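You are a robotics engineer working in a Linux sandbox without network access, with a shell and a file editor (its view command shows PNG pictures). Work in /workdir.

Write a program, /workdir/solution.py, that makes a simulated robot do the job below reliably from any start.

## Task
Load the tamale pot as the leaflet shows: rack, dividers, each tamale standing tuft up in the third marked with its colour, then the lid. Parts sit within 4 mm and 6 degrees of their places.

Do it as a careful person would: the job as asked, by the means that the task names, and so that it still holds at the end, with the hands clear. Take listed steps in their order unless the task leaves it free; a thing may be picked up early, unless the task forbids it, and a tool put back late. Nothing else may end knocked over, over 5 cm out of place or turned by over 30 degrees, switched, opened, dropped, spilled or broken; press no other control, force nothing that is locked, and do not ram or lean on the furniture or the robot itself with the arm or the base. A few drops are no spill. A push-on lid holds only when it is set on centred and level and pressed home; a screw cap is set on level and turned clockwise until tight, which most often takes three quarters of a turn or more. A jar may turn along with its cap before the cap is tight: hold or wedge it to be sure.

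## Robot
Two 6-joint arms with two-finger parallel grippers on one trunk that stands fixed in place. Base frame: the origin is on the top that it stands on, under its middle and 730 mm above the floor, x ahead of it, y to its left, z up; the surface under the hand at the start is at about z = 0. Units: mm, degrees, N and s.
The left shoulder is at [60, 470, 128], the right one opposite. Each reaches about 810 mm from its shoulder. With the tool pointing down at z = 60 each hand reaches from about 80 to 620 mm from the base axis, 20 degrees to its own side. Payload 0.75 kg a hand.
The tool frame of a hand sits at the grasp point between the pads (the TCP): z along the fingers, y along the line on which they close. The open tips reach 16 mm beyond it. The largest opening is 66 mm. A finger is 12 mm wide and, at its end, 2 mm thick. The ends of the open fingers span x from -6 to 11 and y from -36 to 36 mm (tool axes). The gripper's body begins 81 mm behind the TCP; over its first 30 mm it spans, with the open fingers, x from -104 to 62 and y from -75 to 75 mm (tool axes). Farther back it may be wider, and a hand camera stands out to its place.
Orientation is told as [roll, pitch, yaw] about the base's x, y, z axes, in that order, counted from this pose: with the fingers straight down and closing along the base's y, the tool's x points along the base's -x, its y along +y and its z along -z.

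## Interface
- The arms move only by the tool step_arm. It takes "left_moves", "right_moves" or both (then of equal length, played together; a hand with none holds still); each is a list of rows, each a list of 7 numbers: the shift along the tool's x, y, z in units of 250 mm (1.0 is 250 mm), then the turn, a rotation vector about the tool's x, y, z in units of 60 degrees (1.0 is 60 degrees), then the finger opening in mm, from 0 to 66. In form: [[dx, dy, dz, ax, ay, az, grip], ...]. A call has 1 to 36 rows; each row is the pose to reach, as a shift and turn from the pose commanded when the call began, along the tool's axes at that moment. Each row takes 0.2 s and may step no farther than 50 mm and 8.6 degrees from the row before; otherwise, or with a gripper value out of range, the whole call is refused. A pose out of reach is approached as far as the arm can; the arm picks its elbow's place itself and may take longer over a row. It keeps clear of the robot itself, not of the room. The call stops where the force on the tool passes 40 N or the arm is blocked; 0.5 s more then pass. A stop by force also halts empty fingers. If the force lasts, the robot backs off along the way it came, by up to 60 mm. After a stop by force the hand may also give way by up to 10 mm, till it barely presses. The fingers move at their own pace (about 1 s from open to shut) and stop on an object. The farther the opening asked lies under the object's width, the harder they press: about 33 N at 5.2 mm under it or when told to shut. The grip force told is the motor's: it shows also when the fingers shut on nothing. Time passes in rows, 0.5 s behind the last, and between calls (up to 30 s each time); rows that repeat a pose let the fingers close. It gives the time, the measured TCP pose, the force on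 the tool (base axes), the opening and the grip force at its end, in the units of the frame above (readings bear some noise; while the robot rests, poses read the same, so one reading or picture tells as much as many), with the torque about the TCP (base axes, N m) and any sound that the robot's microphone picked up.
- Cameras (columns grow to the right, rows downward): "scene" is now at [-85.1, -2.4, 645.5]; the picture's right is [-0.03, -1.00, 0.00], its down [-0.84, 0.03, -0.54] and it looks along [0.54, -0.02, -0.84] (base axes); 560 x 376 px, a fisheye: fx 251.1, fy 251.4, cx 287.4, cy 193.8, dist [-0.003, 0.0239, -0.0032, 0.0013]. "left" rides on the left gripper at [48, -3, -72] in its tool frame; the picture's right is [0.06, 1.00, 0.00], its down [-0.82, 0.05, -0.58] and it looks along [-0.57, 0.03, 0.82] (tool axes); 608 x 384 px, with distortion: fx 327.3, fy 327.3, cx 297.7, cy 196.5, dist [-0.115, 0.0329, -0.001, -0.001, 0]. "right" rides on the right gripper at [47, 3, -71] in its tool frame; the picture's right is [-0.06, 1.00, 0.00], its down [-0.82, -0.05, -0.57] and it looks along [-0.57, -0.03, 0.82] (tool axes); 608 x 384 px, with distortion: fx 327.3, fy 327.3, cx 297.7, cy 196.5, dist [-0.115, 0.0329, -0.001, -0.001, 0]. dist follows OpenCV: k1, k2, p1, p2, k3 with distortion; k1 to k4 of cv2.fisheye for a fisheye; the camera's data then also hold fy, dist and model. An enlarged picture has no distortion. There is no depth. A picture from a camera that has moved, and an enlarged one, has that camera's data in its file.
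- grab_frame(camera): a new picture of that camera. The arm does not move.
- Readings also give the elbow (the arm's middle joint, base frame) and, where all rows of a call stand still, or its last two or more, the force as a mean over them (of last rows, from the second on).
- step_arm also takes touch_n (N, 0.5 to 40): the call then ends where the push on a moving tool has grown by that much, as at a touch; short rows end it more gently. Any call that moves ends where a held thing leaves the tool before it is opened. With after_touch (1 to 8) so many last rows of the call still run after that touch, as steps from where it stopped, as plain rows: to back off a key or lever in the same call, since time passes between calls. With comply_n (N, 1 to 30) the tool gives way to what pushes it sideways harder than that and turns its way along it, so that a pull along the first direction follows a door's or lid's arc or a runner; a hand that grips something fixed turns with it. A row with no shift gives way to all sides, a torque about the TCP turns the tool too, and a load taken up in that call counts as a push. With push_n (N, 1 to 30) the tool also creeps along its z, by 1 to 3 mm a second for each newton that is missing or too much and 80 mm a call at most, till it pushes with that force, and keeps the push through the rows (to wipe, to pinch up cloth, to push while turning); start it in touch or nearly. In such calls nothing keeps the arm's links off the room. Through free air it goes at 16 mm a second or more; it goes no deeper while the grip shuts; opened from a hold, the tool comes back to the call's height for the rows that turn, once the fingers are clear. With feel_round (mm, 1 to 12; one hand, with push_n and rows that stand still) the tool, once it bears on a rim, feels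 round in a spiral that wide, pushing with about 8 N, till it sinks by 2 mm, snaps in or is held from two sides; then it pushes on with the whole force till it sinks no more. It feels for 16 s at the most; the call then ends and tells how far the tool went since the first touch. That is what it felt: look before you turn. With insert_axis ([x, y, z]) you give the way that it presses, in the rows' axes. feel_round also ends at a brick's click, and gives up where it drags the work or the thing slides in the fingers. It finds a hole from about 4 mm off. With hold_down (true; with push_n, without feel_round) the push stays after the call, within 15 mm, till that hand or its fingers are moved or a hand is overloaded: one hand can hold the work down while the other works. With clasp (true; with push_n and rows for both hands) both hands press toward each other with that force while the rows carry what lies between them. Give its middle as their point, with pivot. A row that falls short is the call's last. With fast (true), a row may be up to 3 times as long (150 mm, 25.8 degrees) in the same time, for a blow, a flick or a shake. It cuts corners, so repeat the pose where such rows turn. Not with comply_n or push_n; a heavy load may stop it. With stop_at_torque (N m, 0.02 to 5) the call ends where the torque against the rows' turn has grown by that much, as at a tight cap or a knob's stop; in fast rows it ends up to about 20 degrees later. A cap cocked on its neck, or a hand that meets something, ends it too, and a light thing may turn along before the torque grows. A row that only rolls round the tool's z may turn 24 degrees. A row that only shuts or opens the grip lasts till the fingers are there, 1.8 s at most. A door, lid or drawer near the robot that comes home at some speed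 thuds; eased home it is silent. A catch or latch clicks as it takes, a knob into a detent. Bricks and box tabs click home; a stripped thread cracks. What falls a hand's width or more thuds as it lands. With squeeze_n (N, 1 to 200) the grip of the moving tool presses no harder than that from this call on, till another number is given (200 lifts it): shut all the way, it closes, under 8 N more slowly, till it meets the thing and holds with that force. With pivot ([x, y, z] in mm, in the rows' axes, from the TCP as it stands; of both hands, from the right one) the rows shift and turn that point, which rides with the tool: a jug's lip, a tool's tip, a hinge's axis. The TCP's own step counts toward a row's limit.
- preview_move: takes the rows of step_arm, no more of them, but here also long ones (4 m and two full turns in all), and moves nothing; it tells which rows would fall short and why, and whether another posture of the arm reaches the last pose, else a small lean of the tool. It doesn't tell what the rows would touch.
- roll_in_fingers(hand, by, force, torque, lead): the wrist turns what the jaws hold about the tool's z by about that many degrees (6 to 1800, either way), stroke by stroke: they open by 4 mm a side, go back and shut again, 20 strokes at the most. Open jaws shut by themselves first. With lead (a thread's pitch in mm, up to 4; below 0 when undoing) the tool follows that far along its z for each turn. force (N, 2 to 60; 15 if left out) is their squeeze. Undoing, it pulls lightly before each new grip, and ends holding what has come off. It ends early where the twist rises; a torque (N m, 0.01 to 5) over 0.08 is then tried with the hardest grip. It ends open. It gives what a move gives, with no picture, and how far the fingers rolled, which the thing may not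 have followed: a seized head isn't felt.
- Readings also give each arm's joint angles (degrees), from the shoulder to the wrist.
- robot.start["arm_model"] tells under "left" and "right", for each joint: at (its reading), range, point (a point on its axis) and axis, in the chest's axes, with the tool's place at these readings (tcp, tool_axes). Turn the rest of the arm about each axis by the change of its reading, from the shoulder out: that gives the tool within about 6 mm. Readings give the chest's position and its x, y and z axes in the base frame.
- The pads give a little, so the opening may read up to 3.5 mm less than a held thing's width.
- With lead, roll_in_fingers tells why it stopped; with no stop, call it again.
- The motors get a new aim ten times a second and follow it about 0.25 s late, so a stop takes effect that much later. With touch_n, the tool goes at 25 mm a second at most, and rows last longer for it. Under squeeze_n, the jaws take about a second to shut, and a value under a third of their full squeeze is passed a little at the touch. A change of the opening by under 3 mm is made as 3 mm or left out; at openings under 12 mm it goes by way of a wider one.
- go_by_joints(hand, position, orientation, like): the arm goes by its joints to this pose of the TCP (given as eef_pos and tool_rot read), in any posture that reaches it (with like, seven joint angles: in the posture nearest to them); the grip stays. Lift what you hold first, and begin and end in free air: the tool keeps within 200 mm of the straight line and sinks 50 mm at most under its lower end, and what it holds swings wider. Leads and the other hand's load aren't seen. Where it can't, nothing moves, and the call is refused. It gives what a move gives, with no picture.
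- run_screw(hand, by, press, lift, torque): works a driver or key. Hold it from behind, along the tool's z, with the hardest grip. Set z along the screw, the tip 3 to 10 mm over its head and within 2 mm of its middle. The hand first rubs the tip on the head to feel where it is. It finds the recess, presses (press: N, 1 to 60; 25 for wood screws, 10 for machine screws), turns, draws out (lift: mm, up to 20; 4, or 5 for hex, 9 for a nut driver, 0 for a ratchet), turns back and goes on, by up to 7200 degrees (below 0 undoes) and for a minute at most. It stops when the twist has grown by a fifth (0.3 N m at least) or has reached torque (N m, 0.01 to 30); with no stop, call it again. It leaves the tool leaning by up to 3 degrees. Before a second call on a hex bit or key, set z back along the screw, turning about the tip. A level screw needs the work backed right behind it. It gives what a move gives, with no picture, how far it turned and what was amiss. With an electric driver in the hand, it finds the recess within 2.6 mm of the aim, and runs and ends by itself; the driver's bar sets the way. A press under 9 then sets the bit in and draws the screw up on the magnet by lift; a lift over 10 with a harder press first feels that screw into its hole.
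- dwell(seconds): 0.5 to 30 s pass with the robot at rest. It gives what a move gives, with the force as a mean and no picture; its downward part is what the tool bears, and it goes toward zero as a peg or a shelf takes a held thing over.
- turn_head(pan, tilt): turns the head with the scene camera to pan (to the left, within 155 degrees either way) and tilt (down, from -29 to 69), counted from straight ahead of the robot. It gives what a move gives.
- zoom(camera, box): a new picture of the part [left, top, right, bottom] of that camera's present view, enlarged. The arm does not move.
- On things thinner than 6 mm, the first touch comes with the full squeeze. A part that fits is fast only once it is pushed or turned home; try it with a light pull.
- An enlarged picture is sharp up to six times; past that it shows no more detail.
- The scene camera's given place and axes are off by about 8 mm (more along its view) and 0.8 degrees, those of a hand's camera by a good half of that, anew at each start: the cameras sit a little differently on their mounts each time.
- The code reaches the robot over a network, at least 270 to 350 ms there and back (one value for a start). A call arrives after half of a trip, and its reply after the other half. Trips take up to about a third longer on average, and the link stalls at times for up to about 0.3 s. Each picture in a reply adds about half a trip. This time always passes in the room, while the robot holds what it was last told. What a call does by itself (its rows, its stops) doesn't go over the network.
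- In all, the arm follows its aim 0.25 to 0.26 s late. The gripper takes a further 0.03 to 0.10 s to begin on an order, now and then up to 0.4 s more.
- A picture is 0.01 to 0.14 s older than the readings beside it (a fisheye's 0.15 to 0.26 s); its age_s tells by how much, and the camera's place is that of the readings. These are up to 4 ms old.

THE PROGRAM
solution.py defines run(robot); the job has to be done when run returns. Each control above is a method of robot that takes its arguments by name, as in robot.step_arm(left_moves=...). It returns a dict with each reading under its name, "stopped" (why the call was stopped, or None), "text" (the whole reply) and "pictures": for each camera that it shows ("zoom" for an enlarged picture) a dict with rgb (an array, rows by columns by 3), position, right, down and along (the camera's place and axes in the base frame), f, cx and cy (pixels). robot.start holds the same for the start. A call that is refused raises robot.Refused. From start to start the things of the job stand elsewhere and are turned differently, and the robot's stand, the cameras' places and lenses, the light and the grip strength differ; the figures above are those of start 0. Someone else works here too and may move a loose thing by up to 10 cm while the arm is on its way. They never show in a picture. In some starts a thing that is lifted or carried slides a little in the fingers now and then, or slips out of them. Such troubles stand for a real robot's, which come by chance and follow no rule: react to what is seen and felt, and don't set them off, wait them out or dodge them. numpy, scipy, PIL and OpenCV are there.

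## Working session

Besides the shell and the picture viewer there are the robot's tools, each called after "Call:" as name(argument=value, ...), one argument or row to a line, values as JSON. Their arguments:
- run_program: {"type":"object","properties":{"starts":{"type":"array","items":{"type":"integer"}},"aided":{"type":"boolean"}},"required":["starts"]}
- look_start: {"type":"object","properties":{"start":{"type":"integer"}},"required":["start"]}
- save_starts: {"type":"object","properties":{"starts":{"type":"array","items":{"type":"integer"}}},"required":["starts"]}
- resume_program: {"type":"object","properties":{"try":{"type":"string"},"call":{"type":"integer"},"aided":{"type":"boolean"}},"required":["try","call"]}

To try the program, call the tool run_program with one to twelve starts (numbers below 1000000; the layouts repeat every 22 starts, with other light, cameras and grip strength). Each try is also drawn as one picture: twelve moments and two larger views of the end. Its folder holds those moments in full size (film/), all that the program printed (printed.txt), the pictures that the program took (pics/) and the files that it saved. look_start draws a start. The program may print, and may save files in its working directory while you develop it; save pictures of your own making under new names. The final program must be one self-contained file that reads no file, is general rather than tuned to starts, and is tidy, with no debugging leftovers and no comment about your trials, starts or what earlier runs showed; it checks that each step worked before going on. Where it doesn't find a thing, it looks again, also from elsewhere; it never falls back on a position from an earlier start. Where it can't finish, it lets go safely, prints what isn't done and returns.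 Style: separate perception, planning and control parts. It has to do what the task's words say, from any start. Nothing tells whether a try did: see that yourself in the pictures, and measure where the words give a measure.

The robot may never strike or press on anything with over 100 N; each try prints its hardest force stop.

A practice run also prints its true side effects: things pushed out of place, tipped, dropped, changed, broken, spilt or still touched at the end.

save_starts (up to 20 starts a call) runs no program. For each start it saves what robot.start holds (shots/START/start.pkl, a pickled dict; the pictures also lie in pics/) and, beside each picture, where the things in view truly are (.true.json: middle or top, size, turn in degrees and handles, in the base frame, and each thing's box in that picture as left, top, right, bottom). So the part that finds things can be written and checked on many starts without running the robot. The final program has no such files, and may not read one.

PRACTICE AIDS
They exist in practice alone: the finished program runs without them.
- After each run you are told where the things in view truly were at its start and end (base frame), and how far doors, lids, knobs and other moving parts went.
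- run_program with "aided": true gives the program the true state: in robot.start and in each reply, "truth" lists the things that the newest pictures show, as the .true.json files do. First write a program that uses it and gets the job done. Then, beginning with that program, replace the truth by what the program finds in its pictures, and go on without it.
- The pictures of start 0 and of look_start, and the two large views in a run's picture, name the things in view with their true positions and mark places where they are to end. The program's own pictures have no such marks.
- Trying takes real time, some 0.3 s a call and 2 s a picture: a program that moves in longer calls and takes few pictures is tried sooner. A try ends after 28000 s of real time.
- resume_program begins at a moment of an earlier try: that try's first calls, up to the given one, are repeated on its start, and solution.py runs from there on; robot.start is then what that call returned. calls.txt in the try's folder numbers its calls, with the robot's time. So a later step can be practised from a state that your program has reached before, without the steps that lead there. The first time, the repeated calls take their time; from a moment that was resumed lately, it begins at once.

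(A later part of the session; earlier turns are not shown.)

```bash
cd /workdir && tail -32 runs/023_start67/debug.txt | cut -c1-220; echo; tail -30 runs/023_start53/debug.txt | cut -c1-220
```

```text
#762 1266s   fit114 examine red tamale 114 0.69 x1 d [-2.4  0.4  0.5 -0.6  0.8 -0. ] true [394.  24.  89.] err [-0.8  0.1 -1. ] tilt 1.0/0
#762 1266s   fit115 examine red tamale 106 0.76 x1 d [-0.6  2.7  0.  -0.   1.7 -0. ] true [328.  66.  89.] err [-0.6 -0.4 -1.5] tilt 1.7/0
#762 1266s   fit116 examine red tamale 154 0.74 x1 d [ 0.6 -1.6  0.7 -0.4  0.2 -0. ] true [356.  31.  89.] err [ 0.1 -0.2 -0.7] tilt 0.4/0
#762 1266s   fit117 examine green tamale 82 0.69 x1 d [-0.2  0.2  0.8  0.3 -0.3  0. ] true [327. -68.  89.] err [ 0.5  0.4 -0.7] tilt 0.5/0
#762 1266s   fit118 examine green tamale 126 0.64 x1 d [-0.6  0.   0.3 -0.5  0.8 -0. ] true [395. -29.  89.] err [-0.2  0.  -1.2] tilt 0.9/0
#762 1266s   fit119 examine green tamale 134 0.69 x1 d [ 0.7  1.   0.4 -0.2  0.2 -0. ] true [356. -36.  89.] err [-0.1 -0.5 -1.1] tilt 0.2/0
#762 1266s INSPECTED xxxxxxxxxxxxx. []
#762 1266s TAKE lid left  cost 4.5 lean 15 [419. 284.  10.] -> [336.  -7. 144.]
#764 1276s     travel right [ 300. -560.  340.] miss [-3.2  1.1  1.2] w 31.1
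#766 1280s     travel left [401. 294. 122.] miss [-0.9  0.8 -2.1] w 53.8
#767 1280s   pot v250 153 0.96 [ 3.1 -0.5 -0.1]
#768 1280s   fit120 take lid 27 1.00 x1 d [ 2.7  2.7 -4.   0.   0.2  0. ] true [420. 290.  31.] err [ 1.1 -0.1 -3.1] tilt 0.5/0
#769 1283s     straight z 77 miss [-0.3  0.  -0.1] [-0.2  0.2  0.2] w 53.8 F [-0.6 -0.8  2. ]
#770 1283s   fit121 take lid 26 0.96 x1 d [ 0.2 -0.2 -0.1 -0.2  0.2 -0. ] true [420. 290.  31.] err [ 1.2 -0.4 -3.2] tilt 0.3/0
#771 1285s     straight z 50 miss [-0.2  1.  -0.6] [ 0.1 -0.2  0.2] w 53.8 F [0.2 0.8 2.1]
#772 1287s   grip 0 {'squeeze_n': 30} width 28.8 force 19.9
#773 1289s     straight z 83 miss [-0.9  0.3 -0.3] [ 0.1  0.2 -0. ] w 28.8 F [ 0.  -1.  -4.8]
#775 1294s     travel left [335.  -5. 216.] miss [-0.3 -2.3 -2.3] w 28.8
#777 1294s   fit122 measure_load2 lid 80 0.85 x1 d [-1.9 -0.4  3.2  0.2 -1.3  0. ] true [335.  -4. 196.] err [-1.4  0.7  0.3] tilt 1.2/1
#778 1296s     straight z 196 miss [ 0.   0.7 -2.4] [0.1 0.  0.2] w 28.8 F [ 0.7 -1.2  1.6]
#779 1296s   slid? False v255 33 0.89 true [336.  -1. 176.] err [-0.9 -0.8  1.2] tilt 0.1/1
#780 1299s     straight z 180 miss [-0.2  0.9  2.3] [-0.5 -0.3 -0.1] w 28.8 F [ 5.4 -8.3  3.7]
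#781 1301s   grip 38 {} width 37.8 force 0.1
#782 1302s     straight z 209 miss [0.  0.2 1.2] [ 0.  -0.  -0.1] w 37.8 F [ 1.  -0.5 -3.2]
#783 1304s     straight z 251 miss [-0.9 -0.4  5.7] [-0.4 -0.3 -0. ] w 53.8 F [-1.7  0.9 -3.8]
#784 1304s   fit123 check lid 61 0.94 x1 d [-1.7  1.2  0.3  0.  -0.3 -0. ] true [336.  -1. 166.] err [-0.6  0.6 -0.2] tilt 0.3/0
#786 1310s     travel left [300. 560. 340.] miss [-1.5 -2.2 -0.9] w 53.8
#788 1310s   pot v258 34 1.00 [ 3.2 -0.3 -0. ]
#788 1310s   fit124 examine lid 96 0.97 x1 d [-1.   1.4  1.4  0.  -0.  -0. ] true [336.  -1. 166.] err [-1.8  0.   0.9] tilt 0.0/0
#788 1310s INSPECTED xxxxxxxxxxxxxx []
#788 1310s !! Done: the pot is loaded and the lid is on.
#788 1310s end

#520 831s   fit76 examine green tamale 152 0.52 x1 d [ 0.8  2.8  0.6  0.   0.7 -0. ] true [395. -25.  89.] err [-0.6  0.2 -1. ] tilt 0.7/0
#520 831s   fit77 examine green tamale 152 0.78 x1 d [-0.3 -0.9  0.4 -0.3  0.1 -0. ] true [353. -37.  89.] err [ 0.2 -0.4 -1.1] tilt 0.3/0
#520 831s INSPECTED xxxxxxxxxxxxx. []
#522 840s     travel right [ 300. -560.  340.] miss [-0.6  0.4  0. ] w 44.8
#535 840s   fit78 confirm lid 91 0.92 x1 d [ 5.7  3.1  1.5  0.4 -0.3  0. ] true [475. 372.  31.] err [-2.6 -1.1  1. ] tilt 0.5/0
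#535 840s SURVEY lid [472 371  32] MISSING -
#535 840s TAKE lid left  cost 4.4 lean 15 [470. 373.  11.] -> [332.  -0. 144.]
#537 853s     travel left [450. 376. 122.] miss [-0.3 -1.1 -0.1] w 54.3
#538 853s   pot v199 150 0.94 [1.  0.3 0.4]
#539 853s   fit79 take lid 49 0.94 x1 d [-0.8  2.3 -1.8 -0.3  0.  -0. ] true [475. 372.  31.] err [-2.9  1.3 -0.8] tilt 0.3/0
#540 856s     straight z 80 miss [0.8 0.5 1.1] [-0.1 -0.2 -0.1] w 54.3 F [ 0.6 -0.7  3.3]
#541 856s   fit80 take lid 41 0.84 x1 d [-0.2  0.2 -0.6  0.1 -0.2  0. ] true [475. 372.  31.] err [-3.1  1.6 -1.3] tilt 0.5/0
#542 858s     straight z 52 miss [-0.2  0.4  0.4] [-0.2 -0.  -0.1] w 54.3 F [1.8 0.1 2.2]
#543 860s   grip 0 {'squeeze_n': 30} width 28.5 force 33.1
#544 862s     straight z 87 miss [ 0.   0.4 -2.6] [0.3 0.5 0.1] w 28.5 F [ 0.3 -0.7 -5.3]
#546 867s     travel left [332.   2. 218.] miss [-1.9 -1.2 -2. ] w 28.5
#548 867s   fit81 measure_load2 lid 77 0.85 x1 d [ 1.6 -1.1  0.5  0.2 -0.3  0. ] true [331.  -5. 194.] err [-0.2  0.3 -0. ] tilt 0.2/1
#549 870s     straight z 202 miss [ 0.9 -0.4 -2.3] [ 0.1 -0.1 -0.1] w 28.5 F [  6.5 -10.9   1.6]
#550 870s   slid? False v204 31 0.79 true [335.  -2. 177.] err [-1.  -0.   0.2] tilt 0.2/1
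#551 872s     straight z 186 miss [ 0.8 -0.2  2.4] [-0.4 -0.3  0. ] w 28.5 F [ 5.6 -8.9  4.2]
#552 874s   grip 38 {} width 37.6 force 0.1
#553 875s     straight z 215 miss [ 0.5  0.4 -0. ] [ 0.1 -0.  -0. ] w 37.6 F [ 0.6 -1.  -3. ]
#554 876s     straight z 255 miss [-0.9  1.2 -0.4] [-0.3 -0.2  0. ] w 53.6 F [ 0.7 -0.9 -2.8]
#555 876s   fit82 check lid 60 1.00 x1 d [ 0.5  1.6  0.3 -0.1 -0.4 -0. ] true [335.  -2. 166.] err [-0.3  0.7 -0.2] tilt 0.4/0
#557 882s     travel left [300. 560. 340.] miss [ 0.6 -0.1 -0.2] w 53.6
#559 882s   pot v207 34 1.00 [1.1 0.2 0.4]
#559 882s   fit83 examine lid 96 0.97 x1 d [ 0.6 -0.5  1.1  0.1  0.  -0. ] true [335.  -2. 166.] err [-1.3 -0.2  0.5] tilt 0.1/0
#559 882s INSPECTED xxxxxxxxxxxxxx []
#559 882s !! Done: the pot is loaded and the lid is on.
#559 882s end
```

```bash
cd /workdir && sed -n 160,200p runs/023_start67/debug.txt | cut -c1-200; echo ...; sed -n 252,322p runs/023_start67/debug.txt | cut -c1-200
```

```text
#233 365s   slid? False v82 31 0.69 true [396. -29. 105.] err [ 0.4  0.  -0.7] tilt 0.3/1
#234 368s     straight z 136 miss [0.5 0.4 2.2] [ 0.7 -0.2  0.1] w 19.0 F [0.8 0.8 4.4]
#235 369s   grip 28 {} width 28.0 force 0.1
#236 371s     straight z 158 miss [-0.3  1.3 -2.2] [0.1 0.2 0.1] w 28.0 F [ 3.4  5.6 -1.6]
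#237 372s     straight z 190 miss [-0.1  1.9 -1.2] [ 0.1 -0.1  0.3] w 45.1 F [ 0.   0.5 -4. ]
#238 372s   fit24 check green tamale 50 0.77 x1 d [-1.2 -0.4  1.9 -0.5 -0.7  0. ] true [395. -29.  89.] err [-0.4 -1.   0.4] tilt 0.8/0
#238 372s TAKE pink tamale right  cost 5.7 lean 30 [ 255. -339.   10.] -> [283.  32.  38.]
#240 377s     travel right [ 222. -359.  169.] miss [ 0.7  3.5 -0.7] w 45.1
#241 377s   pot v84 157 0.99 [ 3.3 -0.7 -0.1]
#242 377s   fit25 take pink tamale 38 0.59 x1 d [-0.5  0.3 -3.5 -0.1  0.3  0. ] true [ 257. -335.   59.] err [-1.6  0.  -2.8] tilt 0.3/0
#243 381s     straight z 130 miss [-1.1 -0.2  0.7] [ 0.3 -0.1  0. ] w 45.1 F [-0.9  0.3  3.3]
#244 381s   fit26 take pink tamale 40 0.53 x1 d [ 0.2  0.2  0.1  0.1  0.2 -0. ] true [ 257. -335.   59.] err [-1.6  0.3 -2.8] tilt 0.5/0
#245 383s     straight z 105 miss [ 0.6 -1.6  1.6] [ 0.1  0.1 -0.1] w 45.1 F [0.  0.  2.8]
#246 384s     straight z 105 miss [ 0.4 -0.7  0.9] [-0.1 -0.  -0.1] w 45.1 F [-0.2 -0.7  2.7]
#247 387s   grip 0 {'squeeze_n': 6} width 18.8 force 4.4
#248 389s     straight z 141 miss [-0.6  1.  -2.1] [-0.   0.3 -0. ] w 18.8 F [ 0.6  1.3 -4.9]
   [call 250 stopped: stopped in row 7 (right hand): the held thing left the tool; the commanded pose is now the measured one]
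#250 393s !! Setback: the right arm did not get through: stopped in row 7 (right hand): the held thing left the tool; the commanded pose is now the measured one
#252 398s     straight z 335 miss [ 0.3 -0.2 -1.8] [-0.1  0.2 -0.3] w 0.0 F [-2.7 -2.3 -4.3]
#254 403s     travel right [ 300. -560.  340.] miss [ 0.  -0.8  0.8] w 0.0
#256 403s   pot v88 157 0.99 [ 3.4 -0.6 -0.1]
#258 411s     travel right [335. -29. 225.] miss [-0.6  2.9  1.3] w 0.0
#261 416s     travel right [308. -56. 225.] miss [ 0.1  0.1 -1.4] w 0.0
#264 421s     travel right [317. -20. 225.] miss [ 0.2 -0.1 -0.3] w 0.0
#265 421s   fit27 examine divider 72 0.89 x1 d [ 0.5 -1.4  0.3 -1.6 -0.3  1. ] true [383.  -3.  88.] err [-0.2 -1.2 -1.2] tilt 1.7/0 dyaw -0.1
#265 421s   fit28 examine divider 58 0.64 x1 d [-0.8  0.4  1.5 -0.7  1.2  0. ] true [312.  39.  88.] err [ 0.  -1.8 -0. ] tilt 1.4/0 dyaw -1.1
#265 421s   fit29 examine divider 96 0.86 x1 d [ 0.4  0.9  1.  -0.1  0.1 -0.3] true [312. -44.  88.] err [ 0.4 -0.1 -0.5] tilt 0.1/0 dyaw 0.6
#265 421s   fit30 examine pink tamale NONE 23 0.21 x19 d [-12.5  21.7  -3.3 -20.9  13.5 118.3] true [ 317. -224.   29.] err [-47.  282.3  55.2] tilt 20.6/90
#265 421s   fit31 examine green tamale 144 0.73 x1 d [-0.4 -0.3  0.4 -0.7  0.4 -0. ] true [395. -29.  89.] err [ 0.2 -0.4 -1.1] tilt 0.8/0
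#265 421s INSPECTED xxxx.......x.. []
#267 432s     travel right [ 300. -560.  340.] miss [-0.5  1.1  0.1] w 0.0
#280 432s   fit32 confirm lid 91 0.92 x1 d [ 7.1  4.3  1.4  0.3 -0.4  0. ] true [420. 290.  31.] err [-2.5 -1.2  0.9] tilt 0.5/0
#282 453s     travel right [ 379. -122.  225.] miss [-3.8  2.1 -3.3] w 0.0
#285 459s     travel right [ 448. -162.  225.] miss [-0.8  0.9 -0.9] w 0.0
#288 467s     travel right [ 300. -560.  340.] miss [ 0.7 -0.  -0.2] w 0.0
#290 472s     travel left [390. 106. 225.] miss [ 2.8 -2.  -0.5] w 55.4
#293 477s     travel left [452. 138. 225.] miss [0.5 0.5 0.5] w 55.4
#294 477s SURVEY lid [417 289  32]; pink tamale [ 596 -336   20] lies; red tamale [ 270 -179   59]; red tamale [ 439 -376   59]; green tamale [ 201 -472   20] lies; pink tamale [ 315 -224   28] lies; 
#294 477s TAKE pink tamale right  cost 6.0 lean 35 [  63. -189.    0.] -> [283.  32.  38.]
#296 487s     travel left [300. 560. 340.] miss [1.4 1.  0.3] w 55.4
#298 492s     travel right [  63. -234.  156.] miss [ 3.  -1.6  0.1] w 45.4
...
#354 577s TAKE red tamale right  cost 8.1 lean 35 [ 270. -183.    9.] -> [329.  59.  38.]
#356 584s     travel left [300. 560. 340.] miss [-1.7  0.4  0.2] w 44.8
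#358 588s     travel right [ 241. -218.  166.] miss [-0.2 -3.3 -3.5] w 45.1
#359 588s   pot v127 146 0.92 [ 3.3 -0.7 -0.1]
#360 588s   fit41 take red tamale 46 0.64 x1 d [ 0.8 -0.4 -1.5 -0.1 -0.1 -0. ] true [ 271. -179.   59.] err [-0.3  0.1 -1.1] tilt 0.1/0
#361 591s     straight z 130 miss [ 0.7  0.5 -0.5] [-0.2  0.2 -0.3] w 45.1 F [-1.7 -2.7 -0.2]
#362 591s   fit42 take red tamale 36 0.55 x1 d [ 0.2  0.1  0.3 -0.1  0.1 -0. ] true [ 271. -179.   59.] err [-0.2  0.3 -0.9] tilt 0.2/0
#363 594s     straight z 107 miss [-0.3 -0.6  1.2] [ 0.2  0.2 -0.4] w 45.1 F [0.2 0.3 3.8]
#364 597s   grip 0 {'squeeze_n': 6} width 18.8 force 4.3
#365 599s     straight z 142 miss [-0.4  0.7 -1.3] [-0.   0.1  0.3] w 18.8 F [ 1.   1.2 -5.6]
#367 604s     travel right [325.  54. 265.] miss [-0.4  0.6 -5.1] w 18.8
#369 604s   fit43 measure_load2 red tamale 61 0.58 x1 d [ 0.9  0.1 -1.4  1.6  1.9 -0. ] true [327.  64. 212.] err [ 1.  -0.  -2.5] tilt 2.7/1
#370 606s     straight z 260 miss [-0.2  2.3 -5. ] [-0.2  0.5 -0. ] w 18.8 F [4.8 9.6 2.5]
#371 607s     straight z 260 miss [ 0.3  0.6 -3.6] [-0.3  0.2  0. ] w 18.8 F [ 4.7 10.1  1.5]
#372 608s     straight z 260 miss [ 1.4 -0.2 -0.5] [-0.  -0.   0.1] w 18.8 F [ 0.4  1.7 -4. ]
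#373 608s   slid? False v132 30 0.59 true [328.  62. 211.] err [ 1.5  0.5 -1.9] tilt 0.0/3
#374 611s     straight z 204 miss [-1.2  0.7 -2.5] [-0.4 -0.2  0.1] w 18.8 F [0.8 2.1 1. ]
#375 611s   slid? False v133 33 0.62 true [325.  62. 153.] err [ 2.1  1.1 -2. ] tilt 0.4/3
#376 614s     straight z 152 miss [ 0.5 -1.3  3.4] [-0.  -0.   0.1] w 18.8 F [1.2 0.3 2.2]
#377 615s     straight z 152 miss [-0.4 -0.9  1. ] [-0.1 -0.  -0.2] w 18.8 F [ 0.5 -0.3  1.1]
#378 615s   slid? False v134 14 0.58 true [326.  61. 104.] err [ 1.7  0.8 -1.5] tilt 0.1/3
#379 618s     straight z 136 miss [1.2 1.9 7.3] [ 1.  -0.2 -0.2] w 18.8 F [0.4 1.8 7.5]
#379 618s RETRY
#380 621s     straight z 266 miss [ 1.2 -0.1  0.4] [-0.1 -0.1 -0.1] w 18.8 F [-4.2 -8.  -4.7]
#381 621s   pot v135 122 0.77 [ 3.3 -0.7 -0.1]
#384 625s     travel right [323.  53. 266.] miss [ 0.8  0.9 -2.4] w 18.8
#386 625s   fit44 measure_load2 red tamale 65 0.65 x1 d [-0.7 -0.4 -0.3 -0.2  0.2 -0. ] true [327.  62. 216.] err [ 1.6  0.6 -2.7] tilt 0.6/2
#387 628s     straight z 260 miss [ 0.5  0.3 -1.8] [-0.5  0.2  0.2] w 18.8 F [ 5.1 11.1  1.3]
#388 628s   slid? False v138 29 0.72 true [326.  63. 210.] err [ 2.3 -0.4 -2.3] tilt 0.6/2
#389 631s     straight z 204 miss [0.  0.9 1.5] [-0.1 -0.1 -0. ] w 18.8 F [2.9 7.7 1.2]
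#390 631s   slid? False v139 34 0.65 true [326.  63. 157.] err [ 2.1  0.5 -2. ] tilt 0.2/3
#391 634s     straight z 152 miss [-0.1 -1.  -0.8] [0.5 0.1 0. ] w 18.8 F [-0.4  1.2  2. ]
#392 634s   slid? False v140 13 0.62 true [326.  62. 102.] err [ 1.9  0.1 -1.2] tilt 0.5/3
#393 636s     straight z 136 miss [0.8 1.1 7.2] [ 1.2 -0.2 -0.1] w 18.8 F [-0.1 -0.6  7.5]
#393 636s RETRY
#394 639s     straight z 266 miss [-0.5 -0.4 -2.2] [0.  0.1 0. ] w 18.8 F [-3.8 -7.  -4.4]
#395 639s   pot v141 116 0.73 [ 3.3 -0.7 -0.1]
#398 643s     travel right [323.  54. 266.] miss [ 0.1  2.6 -3.4] w 18.8
#400 643s   fit45 measure_load2 red tamale 62 0.69 x1 d [ 0.   0.2 -0.6 -0.   0.3 -0. ] true [326.  65. 215.] err [ 1.8  0.  -3. ] tilt 0.9/2
#401 646s     straight z 260 miss [ 1.2  0.8 -2.1] [-0.1  0.1 -0.1] w 18.8 F [ 5.2 10.5  2.1]
#402 647s     straight z 260 miss [ 0.3 -1.  -2. ] [-0.2  0.2 -0.1] w 18.8 F [ 4.1 10.8  2.6]
#403 648s     straight z 260 miss [-0.7  0.1  0.8] [0.3 0.1 0. ] w 18.8 F [-1.8 -3.7 -4. ]
#404 648s   slid? False v144 28 0.54 true [326.  64. 214.] err [ 1.3 -0.9 -3.7] tilt 0.3/3
#405 651s     straight z 204 miss [-0.7 -0.4 -0.8] [ 0.1 -0.   0.2] w 18.8 F [0.9 2.1 1. ]
#406 651s   slid? False v145 31 0.78 true [326.  62. 155.] err [ 1.4  0.4 -2.2] tilt 0.1/3
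#407 654s     straight z 152 miss [ 1.2 -0.6  1.6] [ 0.2  0.2 -0.2] w 18.8 F [0.4 0.3 1.2]
#408 654s   slid? False v146 15 0.56 true [328.  62. 105.] err [ 1.2  0.3 -1.9] tilt 0.2/3
#409 656s     straight z 136 miss [1.6 0.5 6.6] [ 0.9 -0.2 -0.3] w 18.8 F [1.8 0.6 7.1]
#409 656s RETRY
#410 660s     straight z 267 miss [-0.  -0.3 -0.5] [ 0.2  0.1 -0.2] w 18.8 F [-3.4 -7.7 -4.9]
#411 660s   pot v147 121 0.76 [ 3.3 -0.7 -0.1]
#414 664s     travel right [323.  53. 267.] miss [-1.4  1.1 -4.3] w 18.8
#416 664s   fit46 measure_load2 red tamale 55 0.61 x1 d [-0.1  0.1 -0.   0.3 -0.3 -0. ] true [324.  63. 214.] err [ 2.2  0.5 -2.3] tilt 0.4/2
#417 667s     straight z 261 miss [-0.1 -0.6  0.6] [ 0.  -0.  -0.3] w 18.8 F [4.2 8.9 3. ]
#418 667s   slid? False v150 24 0.45 true [326.  62. 213.] err [ 2.   0.2 -2.8] tilt 0.0/3
#419 670s     straight z 205 miss [ 0.9 -0.5 -0.4] [ 0.1 -0.  -0. ] w 18.8 F [0.  0.2 2.2]
#420 670s   slid? False v151 27 0.53 true [327.  62. 156.] err [ 2.   0.3 -2.8] tilt 0.1/3
#421 672s     straight z 153 miss [-0.3  0.5 -0.3] [-0.1  0.2  0.4] w 18.8 F [0.9 1.2 1.8]
#422 672s   slid? False v152 16 0.64 true [326.  63. 104.] err [ 1.5  0.2 -2.8] tilt 0.3/2
#423 675s     straight z 137 miss [0.6 3.1 5.7] [ 1.  -0.  -0.2] w 18.8 F [0.8 2.5 7.5]
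#424 676s   grip 28 {} width 27.7 force 0.0
#425 678s     straight z 163 miss [-0.9  1.8  1.1] [-0.1  0.1 -0. ] w 27.7 F [ 3.4  8.5 -0.1]
#426 679s     straight z 198 miss [-1.6  0.   2.1] [0.1 0.1 0.1] w 44.8 F [2.4 7.4 0.7]
#427 679s   fit47 check red tamale 26 0.67 x1 d [2.6 2.1 2.1 1.2 0.9 0. ] true [329.  67.  89.] err [-0.8 -0.9  0.7] tilt 1.5/0
#427 679s TAKE red tamale right  cost 5.6 lean 25 [ 438. -381.    9.] -> [356.  28.  38.]
#429 685s     travel right [ 406. -387.  172.] miss [0.7 1.  0.2] w 44.8
#430 685s   pot v154 145 0.91 [ 3.2 -0.7 -0.1]
#431 685s   fit48 take red tamale 47 0.70 x1 d [-3.2 -0.3 -1.  -0.1  0.5  0. ] true [ 440. -376.   59.] err [-4.1 -1.  -0.9] tilt 0.4/0
#432 688s     straight z 133 miss [ 0.5 -1.5 -1.5] [ 0.2 -0.2 -0. ] w 44.8 F [ 1.  -0.8  2.8]
#433 688s   fit49 take red tamale 59 0.66 x1 d [ 1.7 -0.  -2.4 -0.1  0.1  0. ] true [ 440. -376.   59.] err [-2.5 -0.7 -3.4] tilt 0.5/0
#434 690s     straight z 105 miss [-0.7 -0.4 -1.6] [-0.2  0.2  0.2] w 44.8 F [-0.8 -0.3  2.1]
```

```bash
cd /workdir && sed -n 380,416p runs/023_start53/debug.txt | cut -c1-200; echo ....; sed -n 396,418p runs/023_start64/debug.txt | cut -c1-200; grep -n ' pot v' runs/023_start67/debug.txt | cut -c1-80
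```

```text
#470 750s   fit60 check green tamale 41 0.68 x1 d [-0.2  0.   1.9  0.6  1.5 -0. ] true [327. -66.  89.] err [-0.9 -1.4  0.3] tilt 1.6/0
#470 750s TAKE green tamale right  cost 7.6 lean 10 [88. 27.  0.] -> [353. -35.  37.]
#472 756s     travel right [102.  21. 169.] miss [-1.7 -0.2 -2.1] w 44.8
#473 756s   pot v166 72 0.45 [1.  0.3 0.4]
#474 756s   fit61 take green tamale 23 0.38 x5 d [0.9 0.3 0.4 0.1 0.3 0. ] true [90. 27. 50.] err [ 0.8 -0.2  0.5] tilt 0.5/0
#475 760s     straight z 128 miss [-0.3 -0.2 -0.3] [-0.2 -0.2  0.1] w 44.8 F [0.6 0.5 2.5]
#476 760s   fit62 take green tamale 33 0.47 x5 d [ 0.1 -0.6 -0.1  0.6  0.1  0. ] true [90. 27. 50.] err [ 0.5 -0.7  0.4] tilt 0.4/0
#477 763s     straight z 100 miss [-0.3  0.4  0. ] [0.  0.1 0.1] w 44.8 F [ 0.1 -0.1  1.8]
#478 766s   grip 0 {'squeeze_n': 6} width 18.2 force 6.4
#479 768s     straight z 132 miss [ 0.   0.4 -0.4] [0.  0.1 0.1] w 18.2 F [ 0.1  1.2 -4.4]
#482 774s     travel right [351. -37. 262.] miss [ 2.3 -0.4  0.1] w 18.2
#484 774s   fit63 measure_load2 green tamale 77 0.65 x1 d [-0.9  0.3 -1.1  2.  -0.2 -0. ] true [357. -36. 215.] err [-0.5  0.1 -0. ] tilt 2.0/0
#485 778s     straight z 257 miss [ 0.3 -0.7 -1.6] [-0.2  0.1 -0. ] w 18.2 F [ 8.4 12.1  4.9]
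#486 778s   slid? False v171 20 0.42 true [353. -38. 208.] err [ 0.7  0.6 -0.1] tilt 0.2/2
#487 780s     straight z 201 miss [ 0.1 -0.6 -0.9] [-0.1  0.4 -0.2] w 18.2 F [ 6.7 10.2  0.8]
#488 780s   slid? False v172 20 0.40 true [353. -37. 153.] err [ 0.3 -0.3 -0.4] tilt 0.4/2
#489 783s     straight z 149 miss [ 0.7  0.9 -0.1] [-0.2 -0.1  0.4] w 18.2 F [-0.3 -1.8  1.2]
#490 783s   slid? True v173 13 0.27 true [354. -36. 101.] err [0.3 0.1 0.4] tilt 0.3/2
#490 783s RETRY
#491 787s     straight z 264 miss [-1.   0.1  0.9] [-0.1  0.1  0.1] w 18.2 F [-5.9 -9.1 -5.5]
#492 787s   pot v174 131 0.82 [1.  0.3 0.4]
#494 790s     travel right [352. -39. 264.] miss [ 0.3  0.6 -3. ] w 18.2
#496 790s   fit64 measure_load2 green tamale 77 0.66 x1 d [-0.2  0.4 -0.2 -2.2  0.1  0. ] true [354. -36. 214.] err [ 0.2 -0.2 -1.3] tilt 2.3/2
#497 793s     straight z 257 miss [-0.2  1.2 -0.9] [-0.1  0.1  0.2] w 18.2 F [ 7.3 11.6  4.8]
#498 793s   slid? False v177 20 0.41 true [353. -36. 208.] err [0.3 0.6 0.6] tilt 0.1/1
#499 796s     straight z 201 miss [ 0.2 -0.1 -1.8] [-0.2  0.1 -0.1] w 18.2 F [6.7 8.8 1.4]
#500 796s   slid? False v178 17 0.35 true [353. -37. 152.] err [ 0.6  0.1 -0.4] tilt 0.2/1
#501 798s     straight z 149 miss [ 0.1 -0.  -0.8] [0.  0.2 0. ] w 18.2 F [-2.4 -4.1 -0.6]
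#502 798s   slid? False v179 20 0.38 true [353. -36. 101.] err [ 0.5 -0.5 -0.3] tilt 0.2/1
#503 801s     straight z 133 miss [0.4 0.1 3. ] [ 0.2 -0.2 -0.1] w 18.2 F [2.8 2.5 7.2]
#504 802s   grip 27 {} width 27.0 force 0.2
#505 804s     straight z 160 miss [ 0.5 -0.1  1.3] [-0.  -0.1  0. ] w 27.0 F [ 0.5  1.5 -3.8]
#506 805s     straight z 203 miss [ 0.2 -0.2  2. ] [ 0.3 -0.1 -0. ] w 44.8 F [ 1.3  2.3 -2.1]
#507 805s   fit65 check green tamale NONE 15 0.25 x1 d [ 0.5 -0.1  0.9 -0.7  0.6  0. ] true [353. -37.  89.] err [ 0.2 -0.  -0.6] tilt 0.9/0
#507 805s !! Setback: the green tamale is not seen where it was put
#509 812s     travel right [ 300. -560.  340.] miss [ 0.3  1.3 -0.3] w 44.8
#511 812s   pot v182 154 0.96 [1.1 0.3 0.4]
....
#490 739s     straight z 101 miss [ 0.7  0.  -0.3] [-0.1 -0.   0.1] w 45.3 F [-0.5  1.8  2.8]
#491 742s   grip 0 {'squeeze_n': 6} width 18.3 force 5.8
#492 744s     straight z 132 miss [-0.2 -0.7  0.5] [-0.2 -0.2 -0.2] w 18.3 F [ 0.  -0.8 -3.7]
#495 754s     travel right [343. -40. 261.] miss [ 0.2  1.1 -0.7] w 18.3
#497 754s   fit66 measure_load2 green tamale 107 0.73 x1 d [-2.   0.8 -2.3  0.6  1.2 -0. ] true [354. -36. 214.] err [ 0.4  0.2 -1. ] tilt 1.4/1
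#498 756s     straight z 257 miss [-0.8 -0.2 -4.2] [-0.6  0.4  0. ] w 18.3 F [ 1.5  3.1 -0.5]
#499 757s     straight z 257 miss [0.6 1.  2.2] [ 0.5 -0.4 -0. ] w 18.3 F [5.3 7.6 2.5]
#500 759s     straight z 257 miss [-1.7 -0.2 -2.6] [-0.4  0.6  0.2] w 18.3 F [2.3 3.  3.1]
#501 760s     straight z 257 miss [0.6 0.2 1.9] [ 0.2 -0.3 -0. ] w 18.3 F [-0.4 -0.6 -5.3]
#502 762s     straight z 257 miss [ 0.3  0.1 -1.6] [-0.2 -0.1 -0. ] w 18.3 F [5.1 7.8 3.3]
#503 762s   slid? False v176 44 0.62 true [351. -38. 208.] err [ 1.3  0.9 -0.2] tilt 0.3/2
#504 764s     straight z 201 miss [ 0.2  0.5 -1. ] [-0.1  0.  -0.2] w 18.3 F [ 6.  10.2  1.6]
#505 764s   slid? False v177 44 0.62 true [352. -37. 153.] err [ 0.2  0.4 -0.6] tilt 0.1/1
#506 767s     straight z 149 miss [-0.2  0.8 -3. ] [ 0.   0.1 -0. ] w 18.3 F [2.9 2.8 1.3]
#507 769s     straight z 149 miss [-0.4  0.   0. ] [-0.3  0.1  0.3] w 18.3 F [ 0.3  0.8 -4.7]
#508 769s   slid? False v178 37 0.56 true [351. -37. 103.] err [ 0.6 -0.1 -1.6] tilt 0.3/1
#509 771s     straight z 133 miss [-0.1  0.7  0.3] [ 0.4 -0.2  0.1] w 17.7 F [1.2 0.4 4. ]
#510 772s   grip 27 {} width 26.7 force 0.1
#511 774s     straight z 161 miss [-0.2 -0.2  1.7] [0.1 0.2 0.1] w 26.7 F [ 0.5  1.1 -4. ]
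#512 776s     straight z 204 miss [-0.9  0.   1.1] [ 0.3 -0.1  0.1] w 44.7 F [ 0.6  0.5 -4.7]
#513 776s   fit67 check green tamale NONE 24 0.34 x1 d [ 0.9 -0.3 -0.7 -0.8  1.   0. ] true [351. -38.  89.] err [ 0.   1.  -2.3] tilt 1.2/0
#513 776s !! Setback: the green tamale is not seen where it was put
#515 784s     travel right [ 300. -560.  340.] miss [0.1 0.6 0.3] w 44.7
29:#79 146s   pot v35 158 0.99 [-0.1 -0.1 -0. ]
55:#109 192s   pot v45 157 0.99 [-0.1 -0.1 -0. ]
88:#148 245s   pot v55 157 0.99 [ 3.4 -0.6 -0.1]
113:#176 286s   pot v65 155 0.97 [ 3.3 -0.7 -0.1]
139:#209 332s   pot v75 127 0.80 [ 3.3 -0.7 -0.1]
168:#241 377s   pot v84 157 0.99 [ 3.3 -0.7 -0.1]
180:#256 403s   pot v88 157 0.99 [ 3.4 -0.6 -0.1]
201:#299 492s   pot v109 156 0.98 [ 3.3 -0.7 -0.1]
229:#330 542s   pot v118 157 0.99 [ 3.3 -0.7 -0.1]
255:#359 588s   pot v127 146 0.92 [ 3.3 -0.7 -0.1]
276:#381 621s   pot v135 122 0.77 [ 3.3 -0.7 -0.1]
288:#395 639s   pot v141 116 0.73 [ 3.3 -0.7 -0.1]
302:#411 660s   pot v147 121 0.76 [ 3.3 -0.7 -0.1]
318:#430 685s   pot v154 145 0.91 [ 3.2 -0.7 -0.1]
340:#455 731s   pot v163 145 0.91 [ 3.2 -0.7 -0.1]
359:#475 768s   pot v167 146 0.92 [ 3.2 -0.7 -0.1]
374:#490 794s   pot v171 146 0.92 [ 3.2 -0.7 -0.1]
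389:#505 822s   pot v175 146 0.92 [ 3.2 -0.7 -0.1]
408:#525 855s   pot v179 145 0.91 [ 3.2 -0.7 -0.1]
433:#552 902s   pot v188 149 0.94 [ 3.2 -0.7 -0.1]
452:#572 936s   pot v192 146 0.92 [ 3.2 -0.7 -0.1]
478:#600 983s   pot v201 154 0.97 [ 3.2 -0.7 -0.1]
493:#615 1012s   pot v205 152 0.96 [ 3.2 -0.7 -0.1]
512:#636 1051s   pot v209 151 0.95 [ 3.2 -0.7 -0.1]
538:#665 1104s   pot v218 155 0.97 [ 3.2 -0.7 -0.1]
557:#687 1141s   pot v222 154 0.97 [ 3.1 -0.5 -0.1]
580:#714 1181s   pot v232 152 0.96 [ 3.2 -0.5 -0.1]
599:#726 1209s   pot v236 133 0.84 [ 3.2 -0.5 -0.2]
621:#753 1248s   pot v246 153 0.96 [ 3.2 -0.5 -0.1]
641:#767 1280s   pot v250 153 0.96 [ 3.1 -0.5 -0.1]
658:#788 1310s   pot v258 34 1.00 [ 3.2 -0.3 -0. ]
```

```bash
cd /workdir && sed -n 54,90p runs/023_start67/debug.txt | cut -c1-200; echo; grep -h 'examine red' runs/023_start67/debug.txt | cut -c1-200; sed -n 596,636p runs/023_start67/debug.txt | cut -c1-200
```

```text
#108 192s     travel right [ 412. -311.  159.] miss [-1.9  1.4 -1. ] w 26.0
#109 192s   pot v45 157 0.99 [-0.1 -0.1 -0. ]
#110 192s   fit9 take divider 18 0.90 x1 d [ 0.1 -0.8  0.3  0.   0.   0.1] true [ 447. -310.   58.] err [-1.2 -1.4  0.4] tilt 2.1/2 dyaw 0.0
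#111 195s     straight z 125 miss [ 2.2  0.5 -0.6] [ 0.   0.  -0.1] w 26.0 F [-3.7 -1.8  0.2]
#112 195s   fit10 take divider 17 0.89 x1 d [-0.4  0.2 -0.6 -0.2 -0.   0.1] true [ 447. -310.   58.] err [-1.5 -1.2 -0.2] tilt 2.4/2 dyaw 0.1
#113 197s     straight z 101 miss [ 0.5 -1.1  0. ] [ 0.2 -0.1  0.2] w 26.0 F [-3.3 -1.6  0.3]
#114 199s   grip 0 {'squeeze_n': 30} width 1.1 force 20.3
#115 201s     straight z 136 miss [-1.   0.5 -0.2] [-0.2  0.   0. ] w 1.7 F [ 1.   1.1 -3.8]
#119 208s     travel right [360.  41. 258.] miss [ 0.2 -1.6  3.1] w 0.8
#121 208s   fit11 measure_load2 divider 36 0.52 x10 d [ -1.5   0.9 -19.5   0.6   0.9  -0.2] true [358.  44. 200.] err [-3.8 -7.8 -1.3] tilt 1.0/1 dyaw -0.2
#124 215s     travel right [388.  -7. 278.] miss [ 0.2  1.3 -0.3] w 0.8
#125 216s     straight z 273 miss [-0.1 -0.  -0.6] [-0.2  0.2 -0.1] w 0.8 F [ 6.1 13.2  5.4]
#126 216s   slid? False v50 7 0.88 true [384.  -4. 211.] err [-8.4  1.6 -1.1] tilt 0.3/0 dyaw -0.1
#127 218s     straight z 253 miss [-2.   0.5  4.9] [ 0.7 -0.3  0.3] w 0.8 F [ 4.3 11.   6.6]
#128 219s     straight z 253 miss [-2.7  2.2  3.7] [ 0.2 -0.1  0.4] w 0.8 F [-5.7 -9.5 -0.9]
#129 220s     straight z 253 miss [-2.7  2.3  3.7] [ 0.3 -0.2  0.3] w 0.8 F [-1.   3.   3.7]
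#130 222s     straight z 253 miss [-1.5  1.  -1.3] [0.1 0.2 0.1] w 0.8 F [1.  6.7 3.5]
#131 223s     straight z 253 miss [-0.9  0.8 -0.4] [0.1 0.2 0.1] w 0.8 F [-1.1 -1.6 -2. ]
#132 223s   slid? False v51 7 0.88 true [382.  -2. 192.] err [-7.3  0.7 -1.9] tilt 0.2/1 dyaw 0.1
#133 224s     straight z 239 miss [-3.4  1.  -3.1] [-0.   0.2  0.2] w 0.8 F [ 3.9 12.1  2.7]
#134 226s     straight z 239 miss [-2.4  1.3 -2.8] [-0.4  0.4  0.1] w 0.8 F [-1.3  0.4  1.8]
#135 228s     straight z 239 miss [-1.9  0.9 -4.3] [-0.5  0.5  0.4] w 0.8 F [ 4.3 12.4  2.5]
#136 229s     straight z 239 miss [-1.1  0.  -1.9] [ 0.2  0.1 -0.2] w 0.8 F [2.6 8.5 0.5]
#137 229s   slid? False v52 7 0.88 true [383.  -2. 177.] err [-5.2  0.2 -2.4] tilt 0.2/4 dyaw -0.2
#138 231s     straight z 223 miss [-0.9  1.6 -0.3] [0.2 0.1 0.5] w 0.8 F [ 3.4 10.8  3. ]
#139 232s     straight z 223 miss [-0.8  0.5 -0.7] [-0.   0.   0.4] w 0.8 F [-0.3  2.  -0.5]
#140 232s   slid? False v53 7 0.88 true [382.  -2. 162.] err [-3.9  0.3 -2.2] tilt 0.0/5 dyaw -0.6
#141 236s     straight z 147 miss [-2.5  1.   1.4] [ 0.3 -0.5  0.6] w 0.8 F [-5.6 -5.4  5.1]
#142 237s   grip 10 {} width 10.1 force 0.2
#143 239s     straight z 165 miss [ 4.7 -2.4 -1.9] [-0.3  0.1 -0.3] w 9.8 F [ 1.4  1.5 -3.3]
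#144 240s     straight z 197 miss [ 2.5 -0.6 -0.1] [-0.1 -0.1 -0.3] w 25.8 F [ 1.5  0.9 -2.7]
#145 240s   fit12 check divider 15 1.00 x1 d [-0.1 -1.5  0.1  0.5  0.2  1.3] true [383.  -3.  88.] err [-4.2 -0.7 -1.4] tilt 0.5/0 dyaw 0.3
#145 240s TAKE divider right  cost 4.1 lean 35 [ 445. -247.    9.] -> [309.  34.  37.]
#147 245s     travel right [ 413. -241.  159.] miss [-1.1 -0.5 -2. ] w 25.8
#148 245s   pot v55 157 0.99 [ 3.4 -0.6 -0.1]
#149 245s   fit13 take divider 18 0.95 x1 d [ 0.3 -0.8  0.5  0.3  0.   0.2] true [ 447. -240.   58.] err [-1.  -1.1  0.5] tilt 1.7/2 dyaw 0.0
#150 248s     straight z 125 miss [ 0.7 -0.2 -0.6] [ 0.  0. -0.] w 25.8 F [-0.5 -0.1  2.3]

#723 1199s   fit98 examine red tamale 149 0.73 x1 d [-2.2  0.6  0.6 -0.3  0.6 -0. ] true [394.  24.  89.] err [-0.7  0.3 -0.9] tilt 0.6/0
#723 1199s   fit99 examine red tamale 152 0.79 x1 d [0.9 4.3 0.6 0.  0.9 0. ] true [329.  67.  89.] err [-0.   0.2 -0.9] tilt 0.9/0
#723 1199s   fit100 examine red tamale 168 0.77 x1 d [ 0.7 -1.4  0.8 -0.1  0.   0. ] true [356.  31.  89.] err [ 0.2  0.  -0.7] tilt 0.1/0
#762 1266s   fit114 examine red tamale 114 0.69 x1 d [-2.4  0.4  0.5 -0.6  0.8 -0. ] true [394.  24.  89.] err [-0.8  0.1 -1. ] tilt 1.0/0
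#762 1266s   fit115 examine red tamale 106 0.76 x1 d [-0.6  2.7  0.  -0.   1.7 -0. ] true [328.  66.  89.] err [-0.6 -0.4 -1.5] tilt 1.7/0
#762 1266s   fit116 examine red tamale 154 0.74 x1 d [ 0.6 -1.6  0.7 -0.4  0.2 -0. ] true [356.  31.  89.] err [ 0.1 -0.2 -0.7] tilt 0.4/0
#723 1199s INSPECTED xxxxxxxx.xxxx. ['red tamale']
#723 1199s TAKE red tamale right  cost 13.7 lean 30 [329.  63.  38.] -> [329.  59.  38.]
#725 1209s     travel right [312.  29. 198.] miss [ 0.6  0.2 -2.2] w 30.2
#726 1209s   pot v236 133 0.84 [ 3.2 -0.5 -0.2]
#727 1209s   fit104 take red tamale 40 0.75 x1 d [ 0.2  0.   1.4  0.9 -0.4  0. ] true [329.  67.  89.] err [0.  0.4 0.4] tilt 1.7/0
#728 1213s     straight z 163 miss [-0.2 -0.3 -0.1] [-0.1  0.1  0.1] w 30.2 F [-3.4 -6.3 -1. ]
#729 1213s   fit105 take red tamale 34 0.69 x1 d [-0.6  0.3  0.1  0.2 -0.2  0. ] true [329.  67.  89.] err [-0.5  0.   0.5] tilt 2.0/0
#730 1215s     straight z 139 miss [-0.8  0.5  1.7] [ 0.6  0.  -0. ] w 30.2 F [-3.3 -5.7  1.6]
#731 1217s   grip 0 {'squeeze_n': 6} width 19.0 force 4.6
#732 1220s     straight z 261 miss [ 1.  -0.7 -1.5] [-0.3 -0.  -0.4] w 19.0 F [-4.8 -9.3 -6. ]
#735 1225s     travel right [326.  58. 266.] miss [-0.2  1.1 -3.6] w 19.0
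#737 1225s   fit106 measure_load2 red tamale 73 0.60 x1 d [ 2.7 -0.9 -3.5 -2.3  3.1  0. ] true [328.  64. 212.] err [ 2.3  0.9 -3.1] tilt 4.0/2
#738 1228s     straight z 262 miss [ 0.9  0.2 -2.8] [-0.5  0.1  0.2] w 19.0 F [ 4.5 12.1  3. ]
#739 1229s     straight z 262 miss [ 0.9 -0.  -2.3] [-0.4  0.1  0.1] w 19.0 F [ 5.1 11.6  2.5]
#740 1229s   slid? False v241 37 0.63 true [326.  63. 211.] err [ 2.8 -0.5 -3.9] tilt 0.4/3
#741 1232s     straight z 206 miss [ 0.3  1.5 -1.2] [-0.2  0.2  0.1] w 19.0 F [ 4.9 10.9  1.5]
#742 1232s   slid? False v242 41 0.68 true [326.  63. 155.] err [ 2.2  1.2 -2.7] tilt 0.3/2
#743 1235s     straight z 154 miss [-0.4 -1.   2.7] [ 0.2  0.1 -0.4] w 19.0 F [0.  0.1 1.1]
#744 1235s   slid? False v243 19 0.59 true [326.  61. 107.] err [ 1.6  1.1 -2.7] tilt 0.2/3
#745 1237s     straight z 138 miss [0.  1.4 1.4] [ 0.4  0.1 -0.1] w 19.0 F [0.1 1.2 2.4]
#746 1239s   grip 28 {} width 28.0 force 0.0
#747 1241s     straight z 162 miss [-1.2  0.4  1. ] [ 0.4  0.1 -0. ] w 28.0 F [ 3.7  9.4 -0.5]
#748 1242s     straight z 198 miss [-1.7  2.7  1.9] [ 0.2  0.3 -0. ] w 31.1 F [3.4 8.2 0.6]
#749 1242s   fit107 check red tamale 31 0.74 x1 d [ 3.8  2.8  1.4  1.7 -1.5 -0. ] true [328.  66.  89.] err [ 1.1  1.5 -0.1] tilt 2.3/0
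#751 1248s     travel right [ 300. -560.  340.] miss [-2.4  0.8 -1.2] w 31.1
#753 1248s   pot v246 153 0.96 [ 3.2 -0.5 -0.1]
#755 1256s     travel right [335. -29. 225.] miss [-2.6 -1.4  1.3] w 31.1
#758 1261s     travel right [308. -56. 225.] miss [-1.   0.7 -0.9] w 31.1
#761 1266s     travel right [317. -20. 225.] miss [ 0.5  0.2 -0.4] w 31.1
#762 1266s   fit108 examine divider 69 0.86 x1 d [ 0.5  0.5  1.3  1.  -0.2  1.2] true [383.  -3.  88.] err [-0.3  0.9 -0.2] tilt 1.0/0 dyaw 0.0
#762 1266s   fit109 examine divider 67 0.78 x1 d [-1.9  0.6  0.3  1.8 -0.7  0.4] true [312.  39.  88.] err [ 0.2 -2.6 -1.2] tilt 2.0/0 dyaw 0.3
#762 1266s   fit110 examine divider 79 0.86 x1 d [ 0.5  1.5  1.   0.   0.2 -0.7] true [312. -44.  88.] err [ 0.6 -0.3 -0.5] tilt 0.2/0 dyaw 0.2
#762 1266s   fit111 examine pink tamale 132 0.75 x1 d [-0.1 -0.4  1.   0.7  0.   0. ] true [282.  36.  89.] err [ 0.2  0.3 -0.5] tilt 0.7/0
#762 1266s   fit112 examine pink tamale 79 0.61 x1 d [-1.2 -0.5  0.4  0.4  1.2 -0. ] true [282. -42.  89.] err [-1.1  0.1 -1.1] tilt 1.3/0
#762 1266s   fit113 examine pink tamale 120 0.64 x1 d [-1.9 -0.8  0.6 -0.1 -0.2 -0. ] true [293.  -3.  89.] err [-0.2 -0.2 -0.9] tilt 0.3/0
#762 1266s   fit114 examine red tamale 114 0.69 x1 d [-2.4  0.4  0.5 -0.6  0.8 -0. ] true [394.  24.  89.] err [-0.8  0.1 -1. ] tilt 1.0/0
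#762 1266s   fit115 examine red tamale 106 0.76 x1 d [-0.6  2.7  0.  -0.   1.7 -0. ] true [328.  66.  89.] err [-0.6 -0.4 -1.5] tilt 1.7/0
#762 1266s   fit116 examine red tamale 154 0.74 x1 d [ 0.6 -1.6  0.7 -0.4  0.2 -0. ] true [356.  31.  89.] err [ 0.1 -0.2 -0.7] tilt 0.4/0
#762 1266s   fit117 examine green tamale 82 0.69 x1 d [-0.2  0.2  0.8  0.3 -0.3  0. ] true [327. -68.  89.] err [ 0.5  0.4 -0.7] tilt 0.5/0
#762 1266s   fit118 examine green tamale 126 0.64 x1 d [-0.6  0.   0.3 -0.5  0.8 -0. ] true [395. -29.  89.] err [-0.2  0.  -1.2] tilt 0.9/0
#762 1266s   fit119 examine green tamale 134 0.69 x1 d [ 0.7  1.   0.4 -0.2  0.2 -0. ] true [356. -36.  89.] err [-0.1 -0.5 -1.1] tilt 0.2/0
```

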